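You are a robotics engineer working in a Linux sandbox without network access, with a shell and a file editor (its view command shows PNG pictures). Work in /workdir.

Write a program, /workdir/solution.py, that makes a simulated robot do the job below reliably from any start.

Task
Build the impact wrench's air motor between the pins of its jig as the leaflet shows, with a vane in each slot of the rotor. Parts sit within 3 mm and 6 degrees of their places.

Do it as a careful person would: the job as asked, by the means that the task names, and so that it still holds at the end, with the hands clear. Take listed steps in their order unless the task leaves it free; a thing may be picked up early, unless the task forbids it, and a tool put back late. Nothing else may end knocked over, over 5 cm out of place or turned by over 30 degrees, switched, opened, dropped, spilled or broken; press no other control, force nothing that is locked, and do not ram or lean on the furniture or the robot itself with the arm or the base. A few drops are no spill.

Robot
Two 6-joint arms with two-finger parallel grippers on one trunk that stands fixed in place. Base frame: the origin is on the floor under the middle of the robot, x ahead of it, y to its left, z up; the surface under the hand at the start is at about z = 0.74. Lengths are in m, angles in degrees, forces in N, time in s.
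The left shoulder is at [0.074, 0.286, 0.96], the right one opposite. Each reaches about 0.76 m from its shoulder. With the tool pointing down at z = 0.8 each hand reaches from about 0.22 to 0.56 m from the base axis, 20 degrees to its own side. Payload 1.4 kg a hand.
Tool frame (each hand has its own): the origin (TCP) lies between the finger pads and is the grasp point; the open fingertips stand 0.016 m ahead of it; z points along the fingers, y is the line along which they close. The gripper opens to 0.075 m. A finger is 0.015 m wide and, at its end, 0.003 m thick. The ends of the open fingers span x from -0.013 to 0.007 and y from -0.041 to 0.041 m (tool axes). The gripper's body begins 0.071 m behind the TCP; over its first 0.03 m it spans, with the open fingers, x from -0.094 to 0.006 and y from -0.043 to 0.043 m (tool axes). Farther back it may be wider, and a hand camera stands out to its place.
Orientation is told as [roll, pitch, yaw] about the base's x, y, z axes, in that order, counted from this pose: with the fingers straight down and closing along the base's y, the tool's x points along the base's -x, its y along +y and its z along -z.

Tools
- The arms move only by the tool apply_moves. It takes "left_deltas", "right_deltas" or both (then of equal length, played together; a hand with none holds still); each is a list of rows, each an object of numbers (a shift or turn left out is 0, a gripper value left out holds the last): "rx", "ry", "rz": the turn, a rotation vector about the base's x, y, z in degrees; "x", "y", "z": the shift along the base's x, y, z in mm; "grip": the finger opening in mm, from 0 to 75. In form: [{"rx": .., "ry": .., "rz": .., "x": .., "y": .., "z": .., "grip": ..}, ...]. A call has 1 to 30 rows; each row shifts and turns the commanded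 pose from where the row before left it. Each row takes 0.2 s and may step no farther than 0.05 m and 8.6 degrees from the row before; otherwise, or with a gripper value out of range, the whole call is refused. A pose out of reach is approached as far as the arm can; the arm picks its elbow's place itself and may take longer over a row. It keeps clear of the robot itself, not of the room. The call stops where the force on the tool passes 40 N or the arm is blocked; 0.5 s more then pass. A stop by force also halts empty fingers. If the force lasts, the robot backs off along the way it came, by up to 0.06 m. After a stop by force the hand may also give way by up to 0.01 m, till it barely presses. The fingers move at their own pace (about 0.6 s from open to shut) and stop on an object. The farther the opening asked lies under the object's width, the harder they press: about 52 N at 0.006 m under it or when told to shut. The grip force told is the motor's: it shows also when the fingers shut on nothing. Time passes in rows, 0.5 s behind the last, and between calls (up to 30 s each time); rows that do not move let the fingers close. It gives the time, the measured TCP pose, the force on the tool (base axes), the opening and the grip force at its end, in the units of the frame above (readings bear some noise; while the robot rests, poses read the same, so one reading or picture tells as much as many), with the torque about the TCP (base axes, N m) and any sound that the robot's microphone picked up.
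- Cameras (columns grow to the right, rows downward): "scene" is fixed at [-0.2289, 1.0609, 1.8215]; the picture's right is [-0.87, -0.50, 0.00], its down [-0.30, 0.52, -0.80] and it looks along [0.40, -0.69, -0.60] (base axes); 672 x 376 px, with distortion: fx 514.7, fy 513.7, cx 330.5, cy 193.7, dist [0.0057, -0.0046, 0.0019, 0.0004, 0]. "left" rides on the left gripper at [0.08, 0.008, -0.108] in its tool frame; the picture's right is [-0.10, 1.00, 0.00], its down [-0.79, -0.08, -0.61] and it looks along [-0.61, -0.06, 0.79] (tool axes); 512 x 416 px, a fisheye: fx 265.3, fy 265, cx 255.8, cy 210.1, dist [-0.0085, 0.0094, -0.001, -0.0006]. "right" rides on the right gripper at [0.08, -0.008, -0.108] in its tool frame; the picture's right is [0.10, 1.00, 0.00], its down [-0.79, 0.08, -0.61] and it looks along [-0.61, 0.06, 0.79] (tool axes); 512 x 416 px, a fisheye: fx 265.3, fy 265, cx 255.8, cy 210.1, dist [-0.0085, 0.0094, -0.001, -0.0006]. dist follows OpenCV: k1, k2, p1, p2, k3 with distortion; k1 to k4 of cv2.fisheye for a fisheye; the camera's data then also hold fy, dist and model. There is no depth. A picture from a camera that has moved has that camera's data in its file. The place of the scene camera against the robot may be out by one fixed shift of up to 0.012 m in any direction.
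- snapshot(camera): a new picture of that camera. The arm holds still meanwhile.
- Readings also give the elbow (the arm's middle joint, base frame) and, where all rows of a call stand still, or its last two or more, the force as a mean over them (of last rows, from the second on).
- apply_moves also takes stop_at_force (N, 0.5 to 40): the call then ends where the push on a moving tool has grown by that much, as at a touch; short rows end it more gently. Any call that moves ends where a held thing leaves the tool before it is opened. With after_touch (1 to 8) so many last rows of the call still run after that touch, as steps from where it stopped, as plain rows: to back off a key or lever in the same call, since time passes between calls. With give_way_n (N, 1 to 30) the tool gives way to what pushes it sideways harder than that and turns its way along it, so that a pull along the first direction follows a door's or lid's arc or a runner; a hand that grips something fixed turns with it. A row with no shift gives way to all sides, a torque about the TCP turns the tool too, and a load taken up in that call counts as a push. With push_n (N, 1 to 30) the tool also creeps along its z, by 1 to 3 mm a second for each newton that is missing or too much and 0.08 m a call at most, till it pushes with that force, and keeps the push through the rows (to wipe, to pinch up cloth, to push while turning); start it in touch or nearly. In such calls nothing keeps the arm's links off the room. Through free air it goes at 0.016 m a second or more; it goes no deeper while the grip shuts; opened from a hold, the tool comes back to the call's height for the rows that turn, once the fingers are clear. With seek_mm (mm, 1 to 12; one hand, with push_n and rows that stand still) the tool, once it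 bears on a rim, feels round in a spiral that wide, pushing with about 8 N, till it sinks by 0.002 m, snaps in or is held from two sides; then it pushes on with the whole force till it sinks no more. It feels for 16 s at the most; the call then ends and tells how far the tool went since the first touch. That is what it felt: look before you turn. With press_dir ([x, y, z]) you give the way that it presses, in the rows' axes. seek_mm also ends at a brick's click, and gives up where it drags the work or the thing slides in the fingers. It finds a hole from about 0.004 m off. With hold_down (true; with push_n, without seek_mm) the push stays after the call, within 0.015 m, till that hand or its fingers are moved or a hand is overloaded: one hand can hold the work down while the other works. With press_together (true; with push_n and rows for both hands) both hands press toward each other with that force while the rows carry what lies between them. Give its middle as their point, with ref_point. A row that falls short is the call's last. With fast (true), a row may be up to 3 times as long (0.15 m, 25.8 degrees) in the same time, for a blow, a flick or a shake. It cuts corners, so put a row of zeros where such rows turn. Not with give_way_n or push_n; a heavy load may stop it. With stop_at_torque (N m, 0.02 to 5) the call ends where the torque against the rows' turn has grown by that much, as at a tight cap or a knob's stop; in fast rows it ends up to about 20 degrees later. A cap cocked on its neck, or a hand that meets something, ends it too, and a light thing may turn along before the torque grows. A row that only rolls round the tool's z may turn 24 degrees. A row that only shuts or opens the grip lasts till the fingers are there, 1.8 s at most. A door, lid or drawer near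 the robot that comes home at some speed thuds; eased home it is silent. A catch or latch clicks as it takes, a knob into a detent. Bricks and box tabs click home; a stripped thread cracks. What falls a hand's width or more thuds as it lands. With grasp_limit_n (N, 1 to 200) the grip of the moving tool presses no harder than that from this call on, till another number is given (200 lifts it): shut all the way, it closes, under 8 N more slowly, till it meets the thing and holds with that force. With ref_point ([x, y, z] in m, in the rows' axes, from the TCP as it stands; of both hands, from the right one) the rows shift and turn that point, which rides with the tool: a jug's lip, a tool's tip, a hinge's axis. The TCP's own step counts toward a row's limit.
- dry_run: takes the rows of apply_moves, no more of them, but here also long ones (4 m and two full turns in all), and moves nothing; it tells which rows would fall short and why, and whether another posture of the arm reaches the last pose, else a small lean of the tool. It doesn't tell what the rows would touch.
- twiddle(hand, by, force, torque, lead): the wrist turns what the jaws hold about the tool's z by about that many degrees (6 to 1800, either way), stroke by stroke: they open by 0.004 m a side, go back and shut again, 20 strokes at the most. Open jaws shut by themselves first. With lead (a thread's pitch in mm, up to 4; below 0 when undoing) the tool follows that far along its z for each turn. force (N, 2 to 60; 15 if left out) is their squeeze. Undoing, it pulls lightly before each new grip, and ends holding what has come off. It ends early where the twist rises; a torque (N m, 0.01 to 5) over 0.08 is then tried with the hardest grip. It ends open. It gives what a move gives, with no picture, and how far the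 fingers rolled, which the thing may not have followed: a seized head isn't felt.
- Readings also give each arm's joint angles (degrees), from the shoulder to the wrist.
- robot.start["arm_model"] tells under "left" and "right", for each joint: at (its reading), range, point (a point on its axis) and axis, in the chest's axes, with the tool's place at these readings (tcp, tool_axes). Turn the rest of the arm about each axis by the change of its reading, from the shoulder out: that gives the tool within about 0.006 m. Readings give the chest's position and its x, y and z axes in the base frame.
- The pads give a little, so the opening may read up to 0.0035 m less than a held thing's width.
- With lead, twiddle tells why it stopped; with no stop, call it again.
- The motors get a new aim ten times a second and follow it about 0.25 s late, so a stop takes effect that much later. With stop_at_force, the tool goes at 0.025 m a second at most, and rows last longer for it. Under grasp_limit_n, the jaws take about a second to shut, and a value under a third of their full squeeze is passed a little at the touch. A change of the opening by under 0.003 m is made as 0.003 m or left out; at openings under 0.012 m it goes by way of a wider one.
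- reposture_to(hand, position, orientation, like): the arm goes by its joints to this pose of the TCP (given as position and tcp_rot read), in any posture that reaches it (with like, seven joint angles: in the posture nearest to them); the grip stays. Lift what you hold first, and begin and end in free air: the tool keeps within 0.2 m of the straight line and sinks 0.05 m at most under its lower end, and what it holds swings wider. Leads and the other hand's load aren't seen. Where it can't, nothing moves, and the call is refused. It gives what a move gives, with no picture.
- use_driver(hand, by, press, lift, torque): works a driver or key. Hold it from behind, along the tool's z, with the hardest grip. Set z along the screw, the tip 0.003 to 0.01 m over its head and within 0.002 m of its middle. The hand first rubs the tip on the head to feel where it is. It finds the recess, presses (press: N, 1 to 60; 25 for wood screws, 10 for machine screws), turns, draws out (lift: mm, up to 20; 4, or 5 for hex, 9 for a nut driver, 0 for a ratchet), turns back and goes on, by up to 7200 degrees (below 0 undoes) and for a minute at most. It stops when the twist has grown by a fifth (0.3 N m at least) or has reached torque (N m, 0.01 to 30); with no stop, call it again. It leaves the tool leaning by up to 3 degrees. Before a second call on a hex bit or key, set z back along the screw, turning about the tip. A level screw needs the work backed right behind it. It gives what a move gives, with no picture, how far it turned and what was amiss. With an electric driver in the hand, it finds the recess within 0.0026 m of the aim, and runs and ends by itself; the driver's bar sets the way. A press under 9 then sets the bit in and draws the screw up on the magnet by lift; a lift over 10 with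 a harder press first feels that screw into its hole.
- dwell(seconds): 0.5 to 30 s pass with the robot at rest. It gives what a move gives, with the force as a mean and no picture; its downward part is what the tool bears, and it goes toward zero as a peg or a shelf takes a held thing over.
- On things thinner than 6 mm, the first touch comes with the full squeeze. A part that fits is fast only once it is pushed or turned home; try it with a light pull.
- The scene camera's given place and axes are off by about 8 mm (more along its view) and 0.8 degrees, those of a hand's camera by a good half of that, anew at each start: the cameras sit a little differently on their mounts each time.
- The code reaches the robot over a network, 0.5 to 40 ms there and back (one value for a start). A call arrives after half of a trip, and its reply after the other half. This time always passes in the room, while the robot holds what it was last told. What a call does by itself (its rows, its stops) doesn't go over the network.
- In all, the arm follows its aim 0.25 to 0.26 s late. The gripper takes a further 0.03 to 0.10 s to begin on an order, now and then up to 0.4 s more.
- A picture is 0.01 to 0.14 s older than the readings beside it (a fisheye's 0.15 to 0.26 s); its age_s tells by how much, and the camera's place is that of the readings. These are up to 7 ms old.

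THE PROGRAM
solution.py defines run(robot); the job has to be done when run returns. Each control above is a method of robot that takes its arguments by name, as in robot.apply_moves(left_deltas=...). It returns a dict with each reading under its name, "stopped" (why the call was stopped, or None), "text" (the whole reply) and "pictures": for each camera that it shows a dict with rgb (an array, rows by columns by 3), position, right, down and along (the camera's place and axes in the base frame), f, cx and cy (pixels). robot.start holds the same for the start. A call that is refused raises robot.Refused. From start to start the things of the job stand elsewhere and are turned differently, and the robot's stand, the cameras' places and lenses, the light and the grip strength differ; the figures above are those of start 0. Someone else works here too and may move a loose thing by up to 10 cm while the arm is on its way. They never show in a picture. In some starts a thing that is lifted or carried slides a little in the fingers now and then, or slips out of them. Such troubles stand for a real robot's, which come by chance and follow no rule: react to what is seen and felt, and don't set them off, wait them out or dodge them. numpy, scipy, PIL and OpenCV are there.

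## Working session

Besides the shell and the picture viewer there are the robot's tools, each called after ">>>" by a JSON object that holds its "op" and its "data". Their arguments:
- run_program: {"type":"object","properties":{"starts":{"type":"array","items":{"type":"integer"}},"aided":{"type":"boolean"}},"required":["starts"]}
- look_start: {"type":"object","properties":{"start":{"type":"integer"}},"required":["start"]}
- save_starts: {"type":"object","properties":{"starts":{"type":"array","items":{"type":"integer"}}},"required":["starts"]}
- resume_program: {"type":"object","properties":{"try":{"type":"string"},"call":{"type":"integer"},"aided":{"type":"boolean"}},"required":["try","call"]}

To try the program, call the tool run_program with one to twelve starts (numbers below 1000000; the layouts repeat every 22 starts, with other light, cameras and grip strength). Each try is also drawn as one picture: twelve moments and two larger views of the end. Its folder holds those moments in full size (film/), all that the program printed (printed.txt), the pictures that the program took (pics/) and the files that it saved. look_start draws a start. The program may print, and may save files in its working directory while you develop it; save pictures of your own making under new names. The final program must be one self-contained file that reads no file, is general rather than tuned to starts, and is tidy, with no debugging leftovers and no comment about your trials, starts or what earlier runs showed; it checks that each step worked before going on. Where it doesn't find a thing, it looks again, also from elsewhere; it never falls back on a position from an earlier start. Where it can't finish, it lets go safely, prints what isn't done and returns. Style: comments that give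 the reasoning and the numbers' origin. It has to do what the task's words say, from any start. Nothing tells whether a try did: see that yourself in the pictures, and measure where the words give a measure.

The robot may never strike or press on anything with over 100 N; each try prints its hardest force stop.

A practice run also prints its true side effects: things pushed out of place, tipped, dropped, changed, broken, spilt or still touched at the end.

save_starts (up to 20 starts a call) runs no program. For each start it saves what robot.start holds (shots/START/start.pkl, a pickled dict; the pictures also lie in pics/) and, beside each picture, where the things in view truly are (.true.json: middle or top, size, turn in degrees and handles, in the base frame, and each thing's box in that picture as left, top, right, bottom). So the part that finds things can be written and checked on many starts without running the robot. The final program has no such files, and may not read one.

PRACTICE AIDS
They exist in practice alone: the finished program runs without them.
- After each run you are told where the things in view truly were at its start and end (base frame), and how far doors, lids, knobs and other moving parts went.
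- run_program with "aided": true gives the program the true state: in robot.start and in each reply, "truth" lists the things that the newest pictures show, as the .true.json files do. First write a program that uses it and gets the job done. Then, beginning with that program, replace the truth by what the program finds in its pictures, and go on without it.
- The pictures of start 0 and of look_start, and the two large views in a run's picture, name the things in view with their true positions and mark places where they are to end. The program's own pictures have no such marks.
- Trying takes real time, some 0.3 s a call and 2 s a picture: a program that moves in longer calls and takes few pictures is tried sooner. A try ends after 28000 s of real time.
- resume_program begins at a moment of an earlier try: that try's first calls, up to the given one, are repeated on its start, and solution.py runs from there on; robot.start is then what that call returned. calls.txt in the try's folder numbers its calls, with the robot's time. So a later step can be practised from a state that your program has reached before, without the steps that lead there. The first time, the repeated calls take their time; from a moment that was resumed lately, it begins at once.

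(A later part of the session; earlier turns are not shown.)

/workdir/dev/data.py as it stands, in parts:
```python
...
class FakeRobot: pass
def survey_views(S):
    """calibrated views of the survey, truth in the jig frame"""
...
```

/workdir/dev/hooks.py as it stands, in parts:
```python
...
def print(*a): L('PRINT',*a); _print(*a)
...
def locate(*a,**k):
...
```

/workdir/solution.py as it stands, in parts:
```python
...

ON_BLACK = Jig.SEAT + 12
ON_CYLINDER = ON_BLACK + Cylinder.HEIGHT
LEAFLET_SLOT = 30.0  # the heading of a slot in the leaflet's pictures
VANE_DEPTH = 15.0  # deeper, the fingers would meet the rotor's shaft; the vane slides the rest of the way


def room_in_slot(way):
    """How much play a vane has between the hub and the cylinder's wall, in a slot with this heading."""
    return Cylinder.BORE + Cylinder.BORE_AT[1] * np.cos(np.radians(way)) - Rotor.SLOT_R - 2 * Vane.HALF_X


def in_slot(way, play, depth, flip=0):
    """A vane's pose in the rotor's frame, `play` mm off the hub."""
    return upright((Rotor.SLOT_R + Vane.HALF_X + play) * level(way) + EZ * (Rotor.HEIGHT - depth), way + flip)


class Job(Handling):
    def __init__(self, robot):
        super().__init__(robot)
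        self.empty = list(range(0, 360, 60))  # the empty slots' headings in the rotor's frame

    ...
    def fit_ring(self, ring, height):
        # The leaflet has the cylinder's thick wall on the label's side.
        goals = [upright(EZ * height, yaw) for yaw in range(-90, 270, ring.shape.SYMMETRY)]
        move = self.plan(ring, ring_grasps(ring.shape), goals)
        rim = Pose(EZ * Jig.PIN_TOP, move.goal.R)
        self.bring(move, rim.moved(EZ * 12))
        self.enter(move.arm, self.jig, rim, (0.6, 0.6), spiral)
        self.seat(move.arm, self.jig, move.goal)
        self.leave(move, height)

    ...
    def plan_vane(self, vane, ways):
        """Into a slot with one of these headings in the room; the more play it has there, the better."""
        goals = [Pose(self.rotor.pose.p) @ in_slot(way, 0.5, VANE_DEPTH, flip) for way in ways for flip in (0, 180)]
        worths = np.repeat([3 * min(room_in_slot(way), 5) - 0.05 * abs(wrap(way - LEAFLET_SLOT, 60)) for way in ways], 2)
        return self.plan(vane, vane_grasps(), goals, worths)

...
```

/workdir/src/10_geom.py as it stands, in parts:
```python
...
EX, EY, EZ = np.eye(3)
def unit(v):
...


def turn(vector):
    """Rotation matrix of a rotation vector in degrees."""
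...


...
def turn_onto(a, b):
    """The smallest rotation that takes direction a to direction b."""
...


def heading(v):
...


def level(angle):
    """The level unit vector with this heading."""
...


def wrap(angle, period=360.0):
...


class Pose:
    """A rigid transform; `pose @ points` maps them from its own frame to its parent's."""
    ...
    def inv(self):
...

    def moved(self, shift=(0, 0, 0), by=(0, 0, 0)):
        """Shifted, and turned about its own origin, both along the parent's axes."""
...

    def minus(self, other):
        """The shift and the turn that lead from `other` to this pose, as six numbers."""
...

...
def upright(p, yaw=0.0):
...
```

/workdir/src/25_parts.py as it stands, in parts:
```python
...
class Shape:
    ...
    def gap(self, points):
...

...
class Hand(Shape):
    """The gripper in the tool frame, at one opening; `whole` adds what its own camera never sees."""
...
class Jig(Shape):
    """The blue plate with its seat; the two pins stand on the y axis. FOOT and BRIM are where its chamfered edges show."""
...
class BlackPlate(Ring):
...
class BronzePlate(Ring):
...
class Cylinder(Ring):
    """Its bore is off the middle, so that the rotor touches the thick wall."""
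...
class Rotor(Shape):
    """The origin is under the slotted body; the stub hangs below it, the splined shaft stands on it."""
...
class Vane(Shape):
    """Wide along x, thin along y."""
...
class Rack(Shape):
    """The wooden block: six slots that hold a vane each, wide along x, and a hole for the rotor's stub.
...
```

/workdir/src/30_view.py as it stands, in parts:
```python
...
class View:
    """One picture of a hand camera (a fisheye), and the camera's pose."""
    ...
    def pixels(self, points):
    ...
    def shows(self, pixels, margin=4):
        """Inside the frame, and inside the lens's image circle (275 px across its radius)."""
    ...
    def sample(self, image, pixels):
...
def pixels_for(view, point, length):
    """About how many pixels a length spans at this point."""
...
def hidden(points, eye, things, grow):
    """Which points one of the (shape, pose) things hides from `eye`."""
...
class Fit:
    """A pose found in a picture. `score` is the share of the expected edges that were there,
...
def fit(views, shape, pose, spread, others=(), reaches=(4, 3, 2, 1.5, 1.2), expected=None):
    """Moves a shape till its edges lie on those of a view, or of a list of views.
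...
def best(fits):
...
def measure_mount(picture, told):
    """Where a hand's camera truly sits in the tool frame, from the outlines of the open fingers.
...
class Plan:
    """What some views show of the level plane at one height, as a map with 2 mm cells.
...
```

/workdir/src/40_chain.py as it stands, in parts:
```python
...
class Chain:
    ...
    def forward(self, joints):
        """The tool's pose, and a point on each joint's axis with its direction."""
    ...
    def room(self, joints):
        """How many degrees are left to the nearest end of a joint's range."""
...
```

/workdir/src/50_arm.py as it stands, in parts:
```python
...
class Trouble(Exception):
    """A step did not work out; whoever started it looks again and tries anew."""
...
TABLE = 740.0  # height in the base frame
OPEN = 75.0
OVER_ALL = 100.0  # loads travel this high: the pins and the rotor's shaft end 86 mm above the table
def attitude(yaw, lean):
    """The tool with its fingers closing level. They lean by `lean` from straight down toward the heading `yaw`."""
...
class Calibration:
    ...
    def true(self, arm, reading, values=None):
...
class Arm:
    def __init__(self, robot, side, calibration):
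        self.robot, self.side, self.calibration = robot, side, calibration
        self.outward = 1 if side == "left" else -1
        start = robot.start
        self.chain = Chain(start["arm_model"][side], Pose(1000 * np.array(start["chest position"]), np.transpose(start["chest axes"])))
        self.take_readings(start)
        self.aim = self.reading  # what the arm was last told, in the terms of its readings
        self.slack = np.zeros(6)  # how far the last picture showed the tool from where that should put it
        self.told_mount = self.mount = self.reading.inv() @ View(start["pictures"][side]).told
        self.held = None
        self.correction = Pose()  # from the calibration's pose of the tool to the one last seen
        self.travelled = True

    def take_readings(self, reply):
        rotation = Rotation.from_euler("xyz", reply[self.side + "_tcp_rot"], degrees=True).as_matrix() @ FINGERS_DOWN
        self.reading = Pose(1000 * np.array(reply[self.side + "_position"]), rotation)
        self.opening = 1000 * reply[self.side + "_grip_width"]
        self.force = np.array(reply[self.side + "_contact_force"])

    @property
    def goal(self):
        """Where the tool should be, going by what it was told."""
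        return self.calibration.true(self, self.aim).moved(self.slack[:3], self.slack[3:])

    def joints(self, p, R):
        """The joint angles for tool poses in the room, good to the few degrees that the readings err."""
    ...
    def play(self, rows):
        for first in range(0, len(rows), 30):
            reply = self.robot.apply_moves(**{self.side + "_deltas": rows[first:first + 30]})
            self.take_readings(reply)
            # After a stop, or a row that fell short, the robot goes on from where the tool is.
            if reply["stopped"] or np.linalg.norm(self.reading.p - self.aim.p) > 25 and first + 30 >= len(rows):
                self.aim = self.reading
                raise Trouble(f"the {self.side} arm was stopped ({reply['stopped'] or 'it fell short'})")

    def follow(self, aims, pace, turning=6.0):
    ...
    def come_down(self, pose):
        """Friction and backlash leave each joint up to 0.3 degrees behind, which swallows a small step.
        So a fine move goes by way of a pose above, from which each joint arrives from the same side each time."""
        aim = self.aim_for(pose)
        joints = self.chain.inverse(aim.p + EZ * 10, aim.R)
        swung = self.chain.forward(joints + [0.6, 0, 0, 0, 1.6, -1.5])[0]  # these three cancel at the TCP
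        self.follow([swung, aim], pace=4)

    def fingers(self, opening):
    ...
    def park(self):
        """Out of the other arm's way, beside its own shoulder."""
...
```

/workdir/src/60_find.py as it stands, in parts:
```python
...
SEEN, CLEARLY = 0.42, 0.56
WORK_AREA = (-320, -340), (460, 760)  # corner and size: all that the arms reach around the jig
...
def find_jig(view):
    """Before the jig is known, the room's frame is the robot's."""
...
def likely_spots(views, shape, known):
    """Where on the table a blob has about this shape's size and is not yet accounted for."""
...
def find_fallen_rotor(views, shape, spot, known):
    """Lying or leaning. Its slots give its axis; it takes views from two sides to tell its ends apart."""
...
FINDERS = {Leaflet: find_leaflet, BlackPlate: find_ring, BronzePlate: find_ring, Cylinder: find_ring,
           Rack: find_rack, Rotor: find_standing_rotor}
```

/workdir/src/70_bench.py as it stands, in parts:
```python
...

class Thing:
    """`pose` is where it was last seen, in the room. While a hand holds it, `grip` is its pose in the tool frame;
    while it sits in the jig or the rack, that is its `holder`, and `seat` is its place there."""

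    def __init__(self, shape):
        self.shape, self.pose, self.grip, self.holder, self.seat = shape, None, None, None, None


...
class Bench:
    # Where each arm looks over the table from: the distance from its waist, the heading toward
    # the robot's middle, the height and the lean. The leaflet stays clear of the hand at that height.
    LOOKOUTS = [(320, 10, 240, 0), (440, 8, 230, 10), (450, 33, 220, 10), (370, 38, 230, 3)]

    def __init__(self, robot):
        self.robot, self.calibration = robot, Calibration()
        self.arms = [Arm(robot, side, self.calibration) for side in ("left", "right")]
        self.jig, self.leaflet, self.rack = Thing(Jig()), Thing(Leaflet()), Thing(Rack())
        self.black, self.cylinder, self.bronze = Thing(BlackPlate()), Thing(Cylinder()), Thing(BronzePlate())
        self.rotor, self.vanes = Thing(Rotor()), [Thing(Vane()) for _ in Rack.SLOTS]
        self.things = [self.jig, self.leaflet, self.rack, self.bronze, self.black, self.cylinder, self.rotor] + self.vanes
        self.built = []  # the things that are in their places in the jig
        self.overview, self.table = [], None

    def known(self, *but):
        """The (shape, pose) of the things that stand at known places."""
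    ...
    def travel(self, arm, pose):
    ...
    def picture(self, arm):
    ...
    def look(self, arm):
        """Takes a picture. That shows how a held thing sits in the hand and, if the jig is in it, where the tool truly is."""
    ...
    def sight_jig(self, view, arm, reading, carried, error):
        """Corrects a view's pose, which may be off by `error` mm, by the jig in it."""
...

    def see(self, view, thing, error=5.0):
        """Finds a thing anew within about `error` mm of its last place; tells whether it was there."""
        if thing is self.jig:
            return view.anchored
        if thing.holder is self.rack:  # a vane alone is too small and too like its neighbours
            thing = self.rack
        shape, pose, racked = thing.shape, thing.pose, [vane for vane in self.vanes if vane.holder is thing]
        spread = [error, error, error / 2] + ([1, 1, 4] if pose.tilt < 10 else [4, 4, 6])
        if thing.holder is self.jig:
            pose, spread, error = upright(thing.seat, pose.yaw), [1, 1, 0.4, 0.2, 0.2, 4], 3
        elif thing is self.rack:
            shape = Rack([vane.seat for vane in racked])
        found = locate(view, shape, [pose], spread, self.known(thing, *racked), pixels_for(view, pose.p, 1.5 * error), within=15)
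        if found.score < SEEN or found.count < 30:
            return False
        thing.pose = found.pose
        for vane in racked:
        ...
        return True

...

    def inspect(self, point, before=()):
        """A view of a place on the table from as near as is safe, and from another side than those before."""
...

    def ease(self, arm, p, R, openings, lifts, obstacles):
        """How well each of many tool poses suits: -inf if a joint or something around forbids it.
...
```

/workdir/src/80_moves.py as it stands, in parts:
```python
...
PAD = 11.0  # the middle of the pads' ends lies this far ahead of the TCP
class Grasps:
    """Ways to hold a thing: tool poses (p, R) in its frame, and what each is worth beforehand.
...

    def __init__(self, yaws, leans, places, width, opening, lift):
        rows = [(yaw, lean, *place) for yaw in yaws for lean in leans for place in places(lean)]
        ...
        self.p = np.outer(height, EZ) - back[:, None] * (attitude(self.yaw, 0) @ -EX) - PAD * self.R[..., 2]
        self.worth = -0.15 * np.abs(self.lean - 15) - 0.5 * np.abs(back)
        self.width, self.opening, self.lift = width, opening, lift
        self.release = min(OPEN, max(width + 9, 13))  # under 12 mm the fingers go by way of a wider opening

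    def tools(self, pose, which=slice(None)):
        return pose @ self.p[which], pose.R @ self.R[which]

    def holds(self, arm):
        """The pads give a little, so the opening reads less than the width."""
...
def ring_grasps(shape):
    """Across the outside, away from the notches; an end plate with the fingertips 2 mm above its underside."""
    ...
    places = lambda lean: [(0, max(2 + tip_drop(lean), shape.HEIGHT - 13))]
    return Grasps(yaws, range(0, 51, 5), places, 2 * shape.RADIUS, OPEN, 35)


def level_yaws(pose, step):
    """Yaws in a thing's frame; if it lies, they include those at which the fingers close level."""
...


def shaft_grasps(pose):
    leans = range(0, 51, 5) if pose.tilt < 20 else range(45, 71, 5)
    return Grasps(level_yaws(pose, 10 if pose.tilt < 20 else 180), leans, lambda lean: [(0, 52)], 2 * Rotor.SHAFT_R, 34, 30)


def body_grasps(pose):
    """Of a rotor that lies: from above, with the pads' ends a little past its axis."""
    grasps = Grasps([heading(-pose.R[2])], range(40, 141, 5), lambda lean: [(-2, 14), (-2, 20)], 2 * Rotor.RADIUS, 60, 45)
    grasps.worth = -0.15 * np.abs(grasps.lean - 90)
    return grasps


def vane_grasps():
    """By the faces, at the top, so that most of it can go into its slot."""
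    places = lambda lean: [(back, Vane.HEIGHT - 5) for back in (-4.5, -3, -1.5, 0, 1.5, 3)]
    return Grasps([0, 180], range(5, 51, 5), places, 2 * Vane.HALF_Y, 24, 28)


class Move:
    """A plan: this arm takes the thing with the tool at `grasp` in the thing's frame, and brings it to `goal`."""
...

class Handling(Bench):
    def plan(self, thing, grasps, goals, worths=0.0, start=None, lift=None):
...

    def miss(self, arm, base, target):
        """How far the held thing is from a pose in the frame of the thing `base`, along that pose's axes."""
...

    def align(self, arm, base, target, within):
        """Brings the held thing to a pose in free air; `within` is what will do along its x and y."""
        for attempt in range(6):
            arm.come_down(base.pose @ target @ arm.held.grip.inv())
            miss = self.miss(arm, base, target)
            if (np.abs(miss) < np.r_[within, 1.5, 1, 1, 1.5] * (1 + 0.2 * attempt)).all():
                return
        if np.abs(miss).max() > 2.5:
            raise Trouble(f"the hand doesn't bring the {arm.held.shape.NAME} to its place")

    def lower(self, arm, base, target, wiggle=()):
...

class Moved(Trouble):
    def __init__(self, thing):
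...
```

```bash
cd /workdir && cp -r src tmp/src_021 && python - <<'E'
def sub(p,a,b):
    s=open(p).read(); assert s.count(a)==1,(p,a,s.count(a)); open(p,'w').write(s.replace(a,b))
p='src/50_arm.py'
sub(p,'''        self.take_readings(start)
        self.aim = self.reading''','''        self.held, self.squeezed = None, 0.0  # the thing between the fingers, and the opening as they shut on it
        self.take_readings(start)
        self.aim = self.reading''')
sub(p,'''        self.held = None
        self.correction''','''        self.correction''')
sub(p,'''        self.force = np.array(reply[self.side + "_contact_force"])
''','''        self.force = np.array(reply[self.side + "_contact_force"])
        if reply.get("stopped"):
            self.aim = self.reading  # the robot goes on from where the tool is
        if self.held and self.opening < self.squeezed / 2:
            thing, self.held = self.held, None
            thing.pose = thing.grip = None
            raise Trouble(f"the {thing.shape.NAME} has slipped from the fingers")
''')
sub(p,'''            # After a stop, or a row that fell short, the robot goes on from where the tool is.
            if reply["stopped"] or np.linalg.norm(self.reading.p - self.aim.p) > 25 and first + 30 >= len(rows):
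                self.aim = self.reading
                raise Trouble(f"the {self.side} arm was stopped ({reply['stopped'] or 'it fell short'})")
''','''            if reply["stopped"]:
                raise Trouble(f"the {self.side} arm was stopped ({reply['stopped']})")
        if np.linalg.norm(self.reading.p - self.aim.p) > 25:
            self.aim = self.reading
            raise Trouble(f"the {self.side} arm fell short")
''')
sub(p,'''        swung = self.chain.forward(joints + [0.6, 0, 0, 0, 1.6, -1.5])[0]  # these three cancel at the TCP
''','''        swung = self.chain.forward(joints + [0.6, -0.6, -0.2, 0.7, 1.6, -1.5])[0]  # sideways these cancel at the TCP
''')

p='src/70_bench.py'
s=open(p).read()
s=s.replace('''    """`pose` is where it was last seen, in the room. While a hand holds it, `grip` is its pose in the tool frame;
    while it sits in the jig or the rack, that is its `holder`, and `seat` is its place there."""

    def __init__(self, shape):
        self.shape, self.pose, self.grip, self.holder, self.seat = shape, None, None, None, None
''','''    """`pose` is where it was last seen, in the room. While a hand holds it, `grip` is its pose in the tool frame.
    `seat` is a part's place in the jig or a vane's in the rack; while it sits there, that is its `holder`."""

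    def __init__(self, shape, seat=None, holder=None):
        self.shape, self.seat, self.holder, self.pose, self.grip = shape, seat, holder, None, None
''')
s=s.replace('''        self.black, self.cylinder, self.bronze = Thing(BlackPlate()), Thing(Cylinder()), Thing(BronzePlate())
        self.rotor, self.vanes = Thing(Rotor()), [Thing(Vane()) for _ in Rack.SLOTS]
        self.things = [self.jig, self.leaflet, self.rack, self.bronze, self.black, self.cylinder, self.rotor] + self.vanes
        self.built = []  # the things that are in their places in the jig
        self.overview, self.table = [], None

''','''        self.black, self.cylinder = Thing(BlackPlate(), EZ * Jig.SEAT), Thing(Cylinder(), EZ * ON_BLACK)
        self.rotor, self.bronze = Thing(Rotor(), EZ * ON_BLACK), Thing(BronzePlate(), EZ * ON_CYLINDER)
        self.vanes = [Thing(Vane(), slot, self.rack) for slot in Rack.SLOTS]  # those not yet in the rotor
        self.overview, self.table, self.surveys = [], None, 0

    @property
    def things(self):
        return [self.jig, self.leaflet, self.rack, self.bronze, self.black, self.cylinder, self.rotor] + self.vanes

''')
s=s.replace('''class Thing:
''','''ON_BLACK = Jig.SEAT + 12
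ON_CYLINDER = ON_BLACK + Cylinder.HEIGHT


class Thing:
''')
a=s.index('    def see(self'); b=s.index('    def inspect(self')
s=s[:a]+'''    def see(self, view, thing, error=5.0, least=SEEN):
        """Finds a thing anew within about `error` mm of its last place; tells whether it was there."""
        if thing is self.jig:
            return view.anchored
        if thing.holder is self.jig:
            return self.see_seated(view, thing, 15)
        if thing.holder is self.rack:  # a vane alone is too small and too like its neighbours
            return self.see(view, self.rack, error) and self.shows_vane(view, thing) is not False
        racked = [vane for vane in self.vanes if vane.holder is thing]
        shape, pose = Rack([vane.seat for vane in racked]) if racked else thing.shape, thing.pose
        spread = [error, error, error / 2] + ([1, 1, 4] if pose.tilt < 10 else [4, 4, 6])
        found = locate(view, shape, [pose], spread, self.known(thing, *racked), pixels_for(view, pose.p, 1.5 * error), within=15)
        if found.score < least or found.count < 30:
            return False
        self.note(thing, found.pose)
        return True

    def note(self, thing, pose):
        thing.pose = pose
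        for vane in self.vanes:
            if vane.holder is thing:
                vane.pose = pose @ Pose(vane.seat)

    def see_seated(self, view, thing, within=180):
        """Tells whether a part is at its place in the jig."""
        pose = upright(thing.seat, thing.pose.yaw if thing.pose else 0)
        found = locate(view, thing.shape, [pose], [1, 1, 0.4, 0.2, 0.2, 4], self.known(thing), pixels_for(view, pose.p, 4.5), within)
        if found.score < SEEN or found.count < 30 or np.linalg.norm(found.pose.p - thing.seat) > 2.5:
            return False
        thing.pose, thing.holder = found.pose, self.jig
        return True

    def shows_vane(self, view, vane):
        """Whether a vane stands in its slot of the rack (a score of 0.3 or more; an empty slot has under 0.1), or None if hidden."""
        found = fit(view, vane.shape, self.rack.pose @ Pose(vane.seat), [0.7, 0.7, 0.7, 0.5, 0.5, 1], self.known(vane), (2, 1.5, 1.2))
        return bool(found.score > 0.15) if found.count > 30 else None

    def survey(self):
        """Looks over the table with both hands, and learns the arms' errors from the jig in these pictures."""
        shots, (back, aside) = [], self.OTHERWISE[self.surveys % len(self.OTHERWISE)]
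        self.surveys += 1
        for arm in self.arms:
            for distance, inward, height, lean in self.LOOKOUTS:
                yaw = -(inward + aside) * arm.outward
                place = arm.chain.points[0] * [1, 1, 0] + (distance - back) * level(yaw) + EZ * (TABLE + height)
                self.travel(arm, self.calibration.base @ Pose(place, attitude(yaw, lean)))
                if arm.opening < OPEN - 2:
                    arm.fingers(OPEN)
                shots.append((arm, self.picture(arm), arm.reading))
            if arm.mount is arm.told_mount:
                found = best(measure_mount(picture, arm.told_mount) for _, picture, _ in shots[-2:])
                if found.score < CLEARLY:
                    raise Trouble(f"the {arm.side} camera doesn't show its fingers")
                arm.mount = found.pose
        carried = [(Hand(OPEN), Pose())]
        views = [(View(picture), arm, reading) for arm, picture, reading in shots]
        place = lambda view, arm, reading: view.place(self.calibration.true(arm, reading), arm.mount, carried)
        if not self.jig.pose:
            for shot in views:
                place(*shot)
            found = best(find_jig(view) for view, _, _ in views[1:3] + views[5:7])
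            if found.score < SEEN:
                raise Trouble("the jig is not to be found")
            self.calibration.base = upright(found.pose.p * [1, 1, 0], found.pose.yaw).inv() @ self.calibration.base
            self.jig.pose = Pose()
        for shot in sorted(views, key=lambda shot: np.linalg.norm(self.calibration.true(*shot[1:]).p)):
            place(*shot)
            self.sight_jig(*shot, carried, 25)
        for shot in views:
            place(*shot)
        self.overview = [view for view, _, _ in views]
        self.table = Plan(self.overview, *WORK_AREA, 10, [], not_table)
        loose = [(thing, thing.pose) for thing in self.things[1:] if thing.holder is not self.jig]
        for thing, _ in loose:
            thing.pose = None
        for thing, last in loose:
            if thing not in self.vanes and not self.find(thing, last):
                raise Trouble(f"the {thing.shape.NAME} is not to be found")

    def find(self, thing, last):
        """Looks for a thing in the overview and, where that leaves a doubt, from close up."""
        finder, known = FINDERS[type(thing.shape)], self.known(thing)
        spots, found = likely_spots(self.overview, thing.shape, known), Fit(Pose())
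        for spot in spots:
            middle = spot.p + EZ * 15
            clear = [view for view in self.overview
                     if view.shows(view.pixels(middle), 20) and not hidden(middle[None], view.pose.p, view.hand, 5)[0]]
            clear.sort(key=lambda view: np.linalg.norm(view.pose.p - middle))
            found = best([found] + [finder(view, thing.shape, spot, known) for view in clear[:3]])
            if found.score > CLEARLY:
                break
        if found.score < CLEARLY and thing is not self.leaflet:
            for spot in spots[thing is self.rotor:]:
                views = [self.inspect(spot.p)]
                found = best([found, finder(views[0], thing.shape, spot, known)])
                if found.score < CLEARLY and thing is self.rotor:
                    for _ in range(2):
                        views.append(self.inspect(spot.p, views))
                    found = best([found, find_fallen_rotor(views, thing.shape, spot, known)])
                if found.score > CLEARLY or found.score > SEEN and len(views) > 1:
                    break
        if found.score < SEEN:
            return False
        # With few vanes left the rack's ends look alike, but nobody turns it round.
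        reversed_ = thing is self.rack and last and abs(wrap(found.pose.yaw - last.yaw)) > 90
        self.note(thing, found.pose @ upright((0, 0, 0), 180) if reversed_ else found.pose)
        return True

    def free_spots(self, radius, near, count):
        """Places on the table with nothing within `radius`, well apart, the nearest to a point first."""
        steps = np.arange(-radius, radius + 1, Plan.CELL)
        points = self.table.points * [1, 1, 0]
        taken = ~self.table.seen | (self.table.marked > 0.5)
        free = cv2.filter2D(taken.astype(np.float32), -1, (np.hypot(*np.meshgrid(steps, steps)) <= radius).astype(np.float32)) < 8
        for shape, pose in self.known():
            free &= shape.gap(pose.inv() @ (points + EZ * 3)) > radius
        points, spots = points[free], []
        while len(points) and len(spots) < count:
            spots.append(points[np.linalg.norm(points - near, axis=1).argmin()])
            points = points[np.linalg.norm(points - spots[-1], axis=1) > 45]
        return spots

'''+s[b:]
s=s.replace('''(370, 38, 230, 3)]
''','''(370, 38, 230, 3)]
    OTHERWISE = [(0, 0), (25, 6), (15, -7)]  # each new survey looks from a little elsewhere: nearer, and aside
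''')
open(p,'w').write(s)

p='src/80_moves.py'
s=open(p).read()
s=s.replace('''    def __init__(self, yaws, leans, places, width, opening, lift):''','''    def __init__(self, shape, yaws, leans, places, width, opening, lift):''')
s=s.replace('''        self.worth = -0.15 * np.abs(self.lean - 15) - 0.5 * np.abs(back)
''','''        clear = Hand(opening, whole=True).gap((shape.points - self.p[:, None]) @ self.R).min(1) > 1
        self.worth = np.where(clear, -0.15 * np.abs(self.lean - 15) - 0.5 * np.abs(back), -np.inf)
''')
s=s.replace('return Grasps(yaws, range(0, 51, 5)','return Grasps(shape, yaws, range(0, 51, 5)')
a=s.index('def level_yaws'); b=s.index('def vane_grasps')
s=s[:a]+'''def shaft_grasps(pose):
    """Of a rotor that stands, all round; of one that lies, with the fingers closing level."""
    yaws, leans = range(0, 360, 10), range(0, 51, 5)
    if pose.tilt > 20:
        yaws, leans = [heading(-pose.R[2])], range(45, 66, 5)
    return Grasps(Rotor(), yaws, leans, lambda lean: [(0, 52)], 2 * Rotor.SHAFT_R, 34, 30)


def body_grasps(pose):
    """Of a rotor that lies: from above, either way round, with the pads' ends a little past its axis."""
    leans = [side * lean for side in (1, -1) for lean in range(40, 141, 5)]
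    places = lambda lean: [(-2 * np.sign(lean), height) for height in (14, 20)]
    grasps = Grasps(Rotor(), heading(pose.R[2]) + np.array([0, 180]), leans, places, 2 * Rotor.RADIUS, 60, 45)
    grasps.worth += 0.15 * (np.abs(grasps.lean - 15) - np.abs(np.abs(grasps.lean) - 90))
    return grasps


'''+s[b:]
s=s.replace('return Grasps([0, 180], range(5, 51, 5)','return Grasps(Vane(), [0, 180], range(5, 51, 5)')
s=s.replace("def tools(self, pose, which=slice(None)):","def tools(self, pose, which):")
a=s.index('class Handling'); b=s.index('    def miss(self')
s=s[:a]+'''def on_table(shape, pose):
    """The pose raised or lowered till the shape rests on the table."""
    return pose.moved(-EZ * (pose @ shape.points)[:, 2].min())


class Handling(Bench):
    def rate(self, arm, thing, grasps, poses, which, openings, lift):
        """How well the grasps `which` (columns) suit a thing at each of some poses (rows)."""
        merits = np.full((len(poses), len(which)), -np.inf)
        if which.any():
            p, R = (np.concatenate(parts) for parts in zip(*(grasps.tools(pose, which) for pose in poses)))
            merits[:, which] = self.ease(arm, p, R, openings, [0, lift], self.known(thing)).reshape(len(poses), -1)
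        return merits

    def taking(self, arm, thing, grasps, starts, which):
        return grasps.worth + self.rate(arm, thing, grasps, starts, which & (grasps.worth > -np.inf), [grasps.opening], grasps.lift + 10)

    def setting(self, arm, thing, grasps, goals, which):
        lift = max(grasps.lift, OVER_ALL - (goals[0] @ thing.shape.points)[:, 2].min())
        return self.rate(arm, thing, grasps, goals, which, [grasps.width, grasps.release], 40 if thing.holder is self.jig else lift)

    def plan(self, thing, grasps, goals, worths=0.0):
        """The best move of a thing to one of these goals, or None."""
        # Away from the jig, heights are seen to some mm only.
        start, moves = max(thing.pose, on_table(thing.shape, thing.pose), key=lambda pose: pose.p[2]), []
        for arm in self.arms:
            taking = self.taking(arm, thing, grasps, [start], True)[0]
            merits = self.setting(arm, thing, grasps, goals, taking > -np.inf) + taking + np.reshape(worths, (-1, 1))
            goal, grasp = np.unravel_index(merits.argmax(), merits.shape)
            moves.append(Move(arm, thing, grasps, grasp, goals[goal], merits.max()))
        return max((move for move in moves if move.merit > -np.inf), key=lambda move: move.merit, default=None)

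    def plan_stopover(self, thing, grasps, stops, later_grasps, goals):
        """A move to one of these poses on the table; best to one from which a single move leads to a goal."""
        onward = np.full(len(stops), -100.0)
        for arm in self.arms:
            setting = self.setting(arm, thing, later_grasps, goals, later_grasps.worth > -np.inf).max(0)
            onward = np.maximum(onward, (self.taking(arm, thing, later_grasps, stops, setting > -np.inf) + setting).max(1))
        return self.plan(thing, grasps, stops, onward)

    def close_on(self, move):
        """Brings the fingers around a thing, looking at it on the way, and shuts them."""
        arm, thing, grasps = move.arm, move.thing, move.grasps
        planned, name = thing.pose, thing.shape.NAME
        self.travel(arm, (thing.pose @ move.grasp).moved(EZ * grasps.lift))
        arm.fingers(grasps.opening)
        for lift in (10, 0, 0, 0, None):
            view = self.look(arm)
            if not self.see(view, thing, 8 if lift else 4) or np.abs(thing.pose.minus(planned)).max() > 15:
                raise Trouble(f"the {name} is not where it was")
            miss = np.abs((thing.pose @ move.grasp).minus(view.tool))
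            if miss[:3].max() < 1.3 and miss[3:].max() < 3:
                break
            if lift is None and miss.max() > 4:
                raise Trouble(f"the hand doesn't get to the {name}")
            if lift:
                arm.move((thing.pose @ move.grasp).moved(EZ * lift))
            elif lift is not None:
                arm.come_down(thing.pose @ move.grasp)
        arm.fingers(0)
        if not grasps.holds(arm):
            arm.fingers(grasps.opening)
            raise Trouble(f"the fingers missed the {name}")
        # The pads have centred it between them.
        grip = view.tool.inv() @ thing.pose
        arm.held, arm.squeezed = thing, arm.opening
        thing.grip = grip.moved(-EY * (grip @ (EZ * (move.grasp @ (EZ * PAD))[2]))[1])

    def pick(self, move):
        self.close_on(move)
        move.thing.holder = None
        move.arm.move(move.arm.goal.moved(EZ * (move.grasps.lift + 10)), pace=6)

    def let_go(self, move):
        arm, thing = move.arm, move.thing
        thing.pose, thing.grip, arm.held = arm.goal @ thing.grip, None, None
        arm.fingers(move.grasps.release)
        arm.move(arm.goal.moved(EZ * move.grasps.lift), pace=6)

    def set_down(self, move, pose):
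        """On the table. The aim lies 3 mm too low, so that the thing surely bears on it."""
        arm, thing = move.arm, move.thing
        self.travel(arm, pose.moved(EZ * 15) @ thing.grip.inv())
        self.look(arm)
        arm.move(pose.moved(-EZ * 3) @ thing.grip.inv(), pace=3)
        self.let_go(move)
        thing.pose = pose

'''+s[b:]
s=s.replace('''        for attempt in range(6):
            arm.come_down(base.pose @ target @ arm.held.grip.inv())
''','''        slacks = []
        for attempt in range(6):
            arm.come_down(base.pose @ target @ arm.held.grip.inv())
''')
s=s.replace('''* (1 + 0.2 * attempt)).all():
                return
''','''* (1 + 0.2 * attempt)).all():
                return
            slacks.append(arm.slack)
            arm.slack = np.mean(slacks, axis=0)  # part of each miss is chance, which the next one won't repeat
''')
s=s[:s.index('class Moved')].rstrip()+'\n'
open(p,'w').write(s)
E
cat > src/90_job.py <<'E'


# ---------------------------------------------------------------- the job

LEAFLET_SLOT = 30.0  # the heading of a slot in the leaflet's pictures
VANE_DEPTH = 15.0  # deeper, the fingers would meet the rotor's shaft; the vane slides the rest of the way
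SLOTS = range(0, 360, 60)  # the slots' headings in the rotor's frame


def room_in_slot(way):
    """How much play a vane has between the hub and the cylinder's wall, in a slot with this heading."""
    return Cylinder.BORE + Cylinder.BORE_AT[1] * np.cos(np.radians(way)) - Rotor.SLOT_R - 2 * Vane.HALF_X


def in_slot(way, play, depth, flip=0):
    """A vane's pose in the rotor's frame, `play` mm off the hub."""
    return upright((Rotor.SLOT_R + Vane.HALF_X + play) * level(way) + EZ * (Rotor.HEIGHT - depth), way + flip)


class Job(Handling):
    def __init__(self, robot):
        super().__init__(robot)
        self.stack = [self.black, self.cylinder, self.rotor, self.bronze]  # in the leaflet's order
        self.empty = list(SLOTS)
        self.move = None  # the latest one
        self.in_doubt = True

    def missing(self):
        """What is left to do, in order."""
        names = [part.shape.NAME for part in self.stack if part.holder is not self.jig]
        return names[:-1] + ["vane"] * len(self.empty) + names[-1:]

    def step(self):
        if self.in_doubt:
            self.take_stock()
            return
        part = next(part for part in self.stack if part.holder is not self.jig)
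        if part is self.rotor:
            self.fit_rotor()
        elif part is not self.bronze:
            self.fit_ring(part)
        elif self.empty:
            self.fit_vane()
        elif abs(wrap(self.rotor.pose.yaw - LEAFLET_SLOT, 60)) > 3.5:
            self.turn_rotor(wrap(LEAFLET_SLOT - self.rotor.pose.yaw, 60))
        else:
            self.fit_ring(part)

    def take_stock(self):
        """Finds out afresh what is in the jig and where the rest is."""
        self.free_hands()
        if self.move:
            thing = self.move.thing
            if thing in self.stack:
                thing.holder, views = None, []
                while len(views) < 2 and not thing.holder:
                    views.append(self.inspect(np.zeros(3), views))
                    self.see_seated(views[-1], thing)
            if self.rotor.holder and not self.bronze.holder:
                self.check_slots(SLOTS, [])
        self.survey()
        self.vanes = [vane for vane in self.vanes if vane.pose]
        self.in_doubt = False

    def free_hands(self):
        """A rotor that was being turned stays in the jig; anything else goes to a free place on the table."""
        move = self.move
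        if move:
            self.picture(move.arm)
        if move and move.arm.held:
            if move.thing.holder:
                return self.let_go(move)
            spots = self.free_spots(35, move.thing.pose.p, 1)
            self.set_down(move, on_table(move.thing.shape, Pose(spots[0], move.thing.pose.R)))

    def take(self, move, name):
        if not move:
            raise Trouble(f"no hand can bring the {name} to its place")
        self.move = move
        self.pick(move)

    def fetch(self, part, grasps_at, goals):
        """Takes up a part for one of these goals; where no single move will do, it is first set down anew."""
        for _ in range(3):
            move = self.plan(part, grasps_at(part.pose), goals)
            if move:
                break
            lies = part.pose.tilt > 20
            flat = turn_onto(part.pose.R[:, 2], unit(part.pose.R[:, 2] * [1, 1, 0]) if lies else EZ) @ part.pose.R
            middle = EZ * part.shape.HEIGHT / 2
            spots = self.free_spots(42, -EX * 130, 10) if lies else [part.pose.p] + self.free_spots(42, part.pose.p, 2)
            stops = [on_table(part.shape, Pose(spot, turn(EZ * yaw) @ flat) @ Pose(-middle))
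                     for spot in spots for yaw in range(0, 360, 15 if lies else 45)]
            grasps = body_grasps(part.pose) if lies else grasps_at(part.pose)
            stopover = stops and self.plan_stopover(part, grasps, stops, grasps_at(stops[0]), goals)
            self.take(stopover, part.shape.NAME)
            self.set_down(stopover, stopover.goal)
            if not self.see(self.look(stopover.arm), part, 8):
                raise Trouble(f"the {part.shape.NAME} didn't stay where it was put")
        self.take(move, part.shape.NAME)
        return move

    def put_in(self, move, base, above, stages):
        """Carries the held thing to a pose above its place, and takes it through the stages of going in."""
        for tries_left in (2, 1, 0):
            try:
                self.travel(move.arm, base.pose @ above @ move.thing.grip.inv())
                self.look(move.arm)
                for stage, *arguments in stages:
                    stage(move.arm, base, *arguments)
                return
            except Trouble:
                if not (tries_left and move.arm.held):
                    raise

    def leave(self, move):
        self.let_go(move)
        if not self.see_seated(self.look(move.arm), move.thing, 15):
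            raise Trouble(f"the {move.thing.shape.NAME} is not to be seen at its place")

    def fit_ring(self, ring):
        # The leaflet has the cylinder's thick wall on the label's side.
        goals = [upright(ring.seat, yaw) for yaw in range(-90, 270, ring.shape.SYMMETRY)]
        move = self.fetch(ring, lambda pose: ring_grasps(ring.shape), goals)
        rim = Pose(EZ * Jig.PIN_TOP, move.goal.R)
        self.put_in(move, self.jig, rim.moved(EZ * 12), [(self.enter, rim, (0.6, 0.6), spiral), (self.seat, move.goal)])
        self.leave(move)

    def fit_rotor(self):
        """Its body goes into the middle of the bore, then its stub into the black plate."""
        move = self.fetch(self.rotor, shaft_grasps, [upright(self.rotor.seat, yaw) for yaw in range(0, 360, 10)])
        rim = move.goal.moved(EX * Cylinder.BORE_AT[1] + EZ * Cylinder.HEIGHT)
        self.put_in(move, self.jig, rim.moved(EZ * 12),
                    [(self.enter, rim, (1, 1), spiral), (self.seat, rim.moved(-EZ * 20)),
                     (self.enter, move.goal.moved(EZ * Rotor.STUB), (0.5, 0.5), spiral), (self.seat, move.goal)])
        self.leave(move)

    def turn_rotor(self, angle):
        rotor = self.rotor
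        move = self.plan(rotor, shaft_grasps(rotor.pose), [rotor.pose.moved(by=EZ * angle)])
        if not move:
            raise Trouble("no hand can turn the rotor")
        self.move = move
        self.close_on(move)
        start = move.arm.goal @ rotor.grip
        move.arm.move(*(start.moved(by=EZ * step) @ rotor.grip.inv() for step in np.linspace(0, angle, 2 + int(abs(angle) / 4))))
        self.leave(move)

    def plan_vane(self, vane, ways):
        """Into a slot with one of these headings in the room; the more play it has there, the better."""
        goals = [Pose(self.rotor.pose.p) @ in_slot(way, 0.5, VANE_DEPTH, flip) for way in ways for flip in (0, 180)]
        worths = np.repeat([3 * min(room_in_slot(way), 5) - 0.05 * abs(wrap(way - LEAFLET_SLOT, 60)) for way in ways], 2)
        move = self.plan(vane, vane_grasps(), goals, worths)
        if not move:
            self.vanes.append(self.vanes.pop(0))
            raise Trouble("no hand can bring the vane to a slot")
        return move

    def fit_vane(self):
        """The bore leaves a vane room only away from the thick wall, so an empty slot is first turned there."""
        if not self.vanes:
            raise Trouble("a vane is not to be found")
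        rotor, vane = self.rotor, self.vanes[0]
        way = heading(self.plan_vane(vane, range(0, 360, 10)).goal.p - rotor.pose.p)
        slot = min(self.empty, key=lambda slot: abs(wrap(way - rotor.pose.yaw - slot)))
        if abs(wrap(way - rotor.pose.yaw - slot)) > 6:
            self.turn_rotor(wrap(way - rotor.pose.yaw - slot))
        way = rotor.pose.yaw + slot
        move = self.plan_vane(vane, [way])
        self.take(move, "vane")
        flip = 180 * round(wrap(move.goal.yaw - way) / 180)
        rim = in_slot(slot, room_in_slot(way) / 2, 0, flip)
        self.put_in(move, rotor, rim.moved(EZ * 25), [(self.enter, rim, (1, 0.3), zigzag), (self.seat, in_slot(slot, 0.5, VANE_DEPTH, flip))])
        self.let_go(move)
        self.vanes.remove(vane)
        self.check_slots([slot], [self.look(move.arm)])
        if slot in self.empty:
            raise Trouble("the vane is not to be seen in its slot")

    def check_slots(self, slots, views):
        """Notes which of these slots are empty. The shaft hides one of them from each side."""
        unseen, rotor = set(slots), self.rotor
        for k in range(4):
            if k == len(views):
                views.append(self.inspect(rotor.seat, views))
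            if not self.see(views[k], rotor):
                continue
            for slot in sorted(unseen):
                filled = shows_filled(views[k], rotor.pose @ upright((0, 0, 0), slot), self.known())
                if filled is not None:
                    unseen.remove(slot)
                    self.empty = [other for other in self.empty if other != slot] + [slot] * (not filled)
            if not unseen:
                return
        raise Trouble("the rotor's slots are not to be seen")


def run(robot):
    job, troubles = Job(robot), []
    while job.missing() and troubles.count(len(job.missing())) < 5:
        try:
            job.step()
        except Trouble as trouble:
            print(f"{trouble}; looking again")
            troubles.append(len(job.missing()))
            job.in_doubt = True
    job.free_hands()
    for arm in job.arms:
        arm.park()
    print("not done: " + ", ".join(job.missing()) if job.missing() else "the air motor is built")
E
cat >> src/60_find.py <<'E'


def shows_filled(view, pose, known):
    """Whether a vane's top is in the slot along x of a rotor at this pose, or None if the slot is hidden.
    Steel and shadow have a redness of 0.25, a vane 0.5 to 0.8."""
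    points = pose @ np.array([(x, y, Rotor.HEIGHT + 0.5) for x in range(9, 17) for y in (-0.8, 0, 0.8)])
    points = points[view.shows(view.pixels(points)) & ~hidden(points, view.pose.p, view.hand + known, 0.4)]
    if len(points) < 18:
        return None
    return bool(np.percentile(view.sample(view.colours, view.pixels(points))[:, 0], 65) > 0.39)
E
cat > dev/offline.py <<'E'
# offline Job for each layout from the stored surveys (cached)
exec(open('/workdir/dev/common.py').read())
def offline_job(S):
    st,L=survey(S); rb=FakeRobot(); rb.start=st
    job=Job(rb); views,T,base=survey_views(S)
    bp,bR,job.calibration.values,job.calibration.covariance,M=pickle.load(open('/workdir/tmp/cal.pkl','rb'))[S]; job.calibration.base=Pose(bp,bR)
    job.jig.pose=Pose(); job.overview=views; job.table=Plan(views,*WORK_AREA,10,[],not_table)
    for t,p in zip(job.things,pickle.load(open(f'/workdir/tmp/poses{S}.pkl','rb'))): t.pose=Pose(*p) if p else None
    job.T=T; job.base=base
    return job
def att(T): z=T.R[:,2]; yaw=heading(np.cross(T.R[:,1],EZ)); return f'{yaw:4.0f}/{np.degrees(np.arctan2(z@level(yaw),-z[2])):2.0f}'
def tell(m,start=None): return f'{m.arm.side[0]} m{m.merit:3.0f} {att((start or m.thing.pose)@m.grasp)}>{att(m.goal@m.grasp)}' if m else '--NONE--'.ljust(22)
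E
python tmp/r1.py
```

```text
7 (29, 44) 0.53 [  90. -147.   22.] tilt 62 way -1 [(0, 28), (12, -37)] | 7 (29, 44) 0.50 [  93. -149.   18.] tilt 63 way -1 [(0, 24), (12, -33)] | 9.8s
7 (41, 44) 0.51 [  88. -145.   22.] tilt 59 way -3 [(-4, 28), (32, -37)] | 7 (41, 44) 0.49 [  93. -149.   19.] tilt 63 way -1 [(0, 24), (28, -28)] | 9.7s
14 (29, 35) 0.57 [  65. -153.   16.] tilt 90 way -3 [(0, -5), (-72, -28)] | 14 (29, 35) 0.57 [  65. -153.   16.] tilt 91 way -2 [(0, -5), (72, -19)] | 9.2s
14 (35, 38) 0.46 [  65. -149.   17.] tilt 92 way -4 [(-4, 0), (28, -37)] | 14 (35, 38) 0.61 [  67. -151.   15.] tilt 90 way -3 [(-4, 0), (24, -33)] | 9.8s
17 (29, 32) 0.52 [  77. -153.   19.] tilt 79 way -6 [(-4, 10), (76, -5)] | 17 (29, 32) 0.49 [  78. -153.   20.] tilt 76 way -6 [(-4, 19), (-88, 0)] | 5.8s
18 (32, 49) 0.55 [  43. -150.   16.] tilt 90 way -33 [(-36, 5), (16, -37)] | 18 (32, 49) 0.53 [  43. -150.   16.] tilt 89 way -34 [(-36, 5), (28, -37)] | 9.1s
18 (32, 52) 0.59 [  44. -150.   14.] tilt 90 way -33 [(-32, -5), (68, 28)] | 18 (32, 52) 0.47 [  44. -148.   18.] tilt 104 way -29 [(-28, -15), (-12, -37)] | 8.7s
18 (46, 52) 0.55 [  43. -149.   15.] tilt 90 way -33 [(-32, -5), (-4, -28)] | 18 (46, 52) 0.57 [  43. -150.   15.] tilt 90 way -33 [(-28, -5), (20, -37)] | 8.9s
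```

```bash
cd /workdir && cat > tmp/p3.py <<'E'
exec(open('/workdir/dev/offline.py').read())
import time
F={7:((90,-147,22),62,-1),14:((65,-152,17),90,-3),17:((78,-153,19),79,-6),18:((43,-150,17),90,-33)}
for lay in map(int,sys.argv[1:]):
    j=offline_job(44+lay); t0=time.process_time(); out=[]
    j.black.pose=upright(j.black.seat,-90); j.black.holder=j.jig
    def take(m,name): out.append(tell(m)+(f' @{m.goal.p[:2].round()} way {heading(m.goal.R[:,2]):.0f}' if m else ''))
    def set_down(m,p):
        if m: m.thing.pose=p
        else: raise Trouble('none')
    j.take=take; j.set_down=set_down; j.look=lambda a:None; j.see=lambda *a:True
    try:
        if lay in F:
            j.cylinder.pose=upright(j.cylinder.seat,-90); j.cylinder.holder=j.jig
            mid,tilt,way=F[lay]; j.rotor.pose=Pose(mid,turn(EZ*way)@turn(EY*tilt)@turn(EZ*17))@Pose(-EZ*20)
            j.fetch(j.rotor,shaft_grasps,[upright(j.rotor.seat,y) for y in range(0,360,10)])
        else: j.fetch(j.cylinder,lambda p:ring_grasps(j.cylinder.shape),[upright(j.cylinder.seat,-90)])
    except (Trouble,AttributeError) as e: out.append(str(e))
    print(lay,'jig',j.base.inv().p[:2].round(),' | '.join(out),'%.0fs'%(time.process_time()-t0),flush=True)
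E
(python tmp/p3.py 7 14 10 & python tmp/p3.py 17 18; wait)
```

```text
7 jig [557.  -4.] r m109   -1/33>  74/ 5 @[-138.  -27.] way 74 | l m 51   74/-40> -17/50 @[0. 0.] way 0 1s
17 jig [499.  44.] r m106   -6/26>  69/15 @[-167.   21.] way 69 | l m 49   69/-25> -27/65 @[0. 0.] way 0 2s
14 jig [556.   6.] r m104   -3/25>  57/25 @[-141.  -25.] way 57 | l m 49   57/-25>   3/65 @[0. 0.] way 0 1s
18 jig [496.   6.] r m107  -33/20>  57/20 @[-173.  137.] way 57 | l m 51   57/-40> -17/50 @[0. 0.] way 0 1s
10 jig [489. -47.] l m118 -118/15>  17/15 @[-142.  248.] way 77 | r m 58   47/25>  66/25 @[0. 0.] way 0 7s
```

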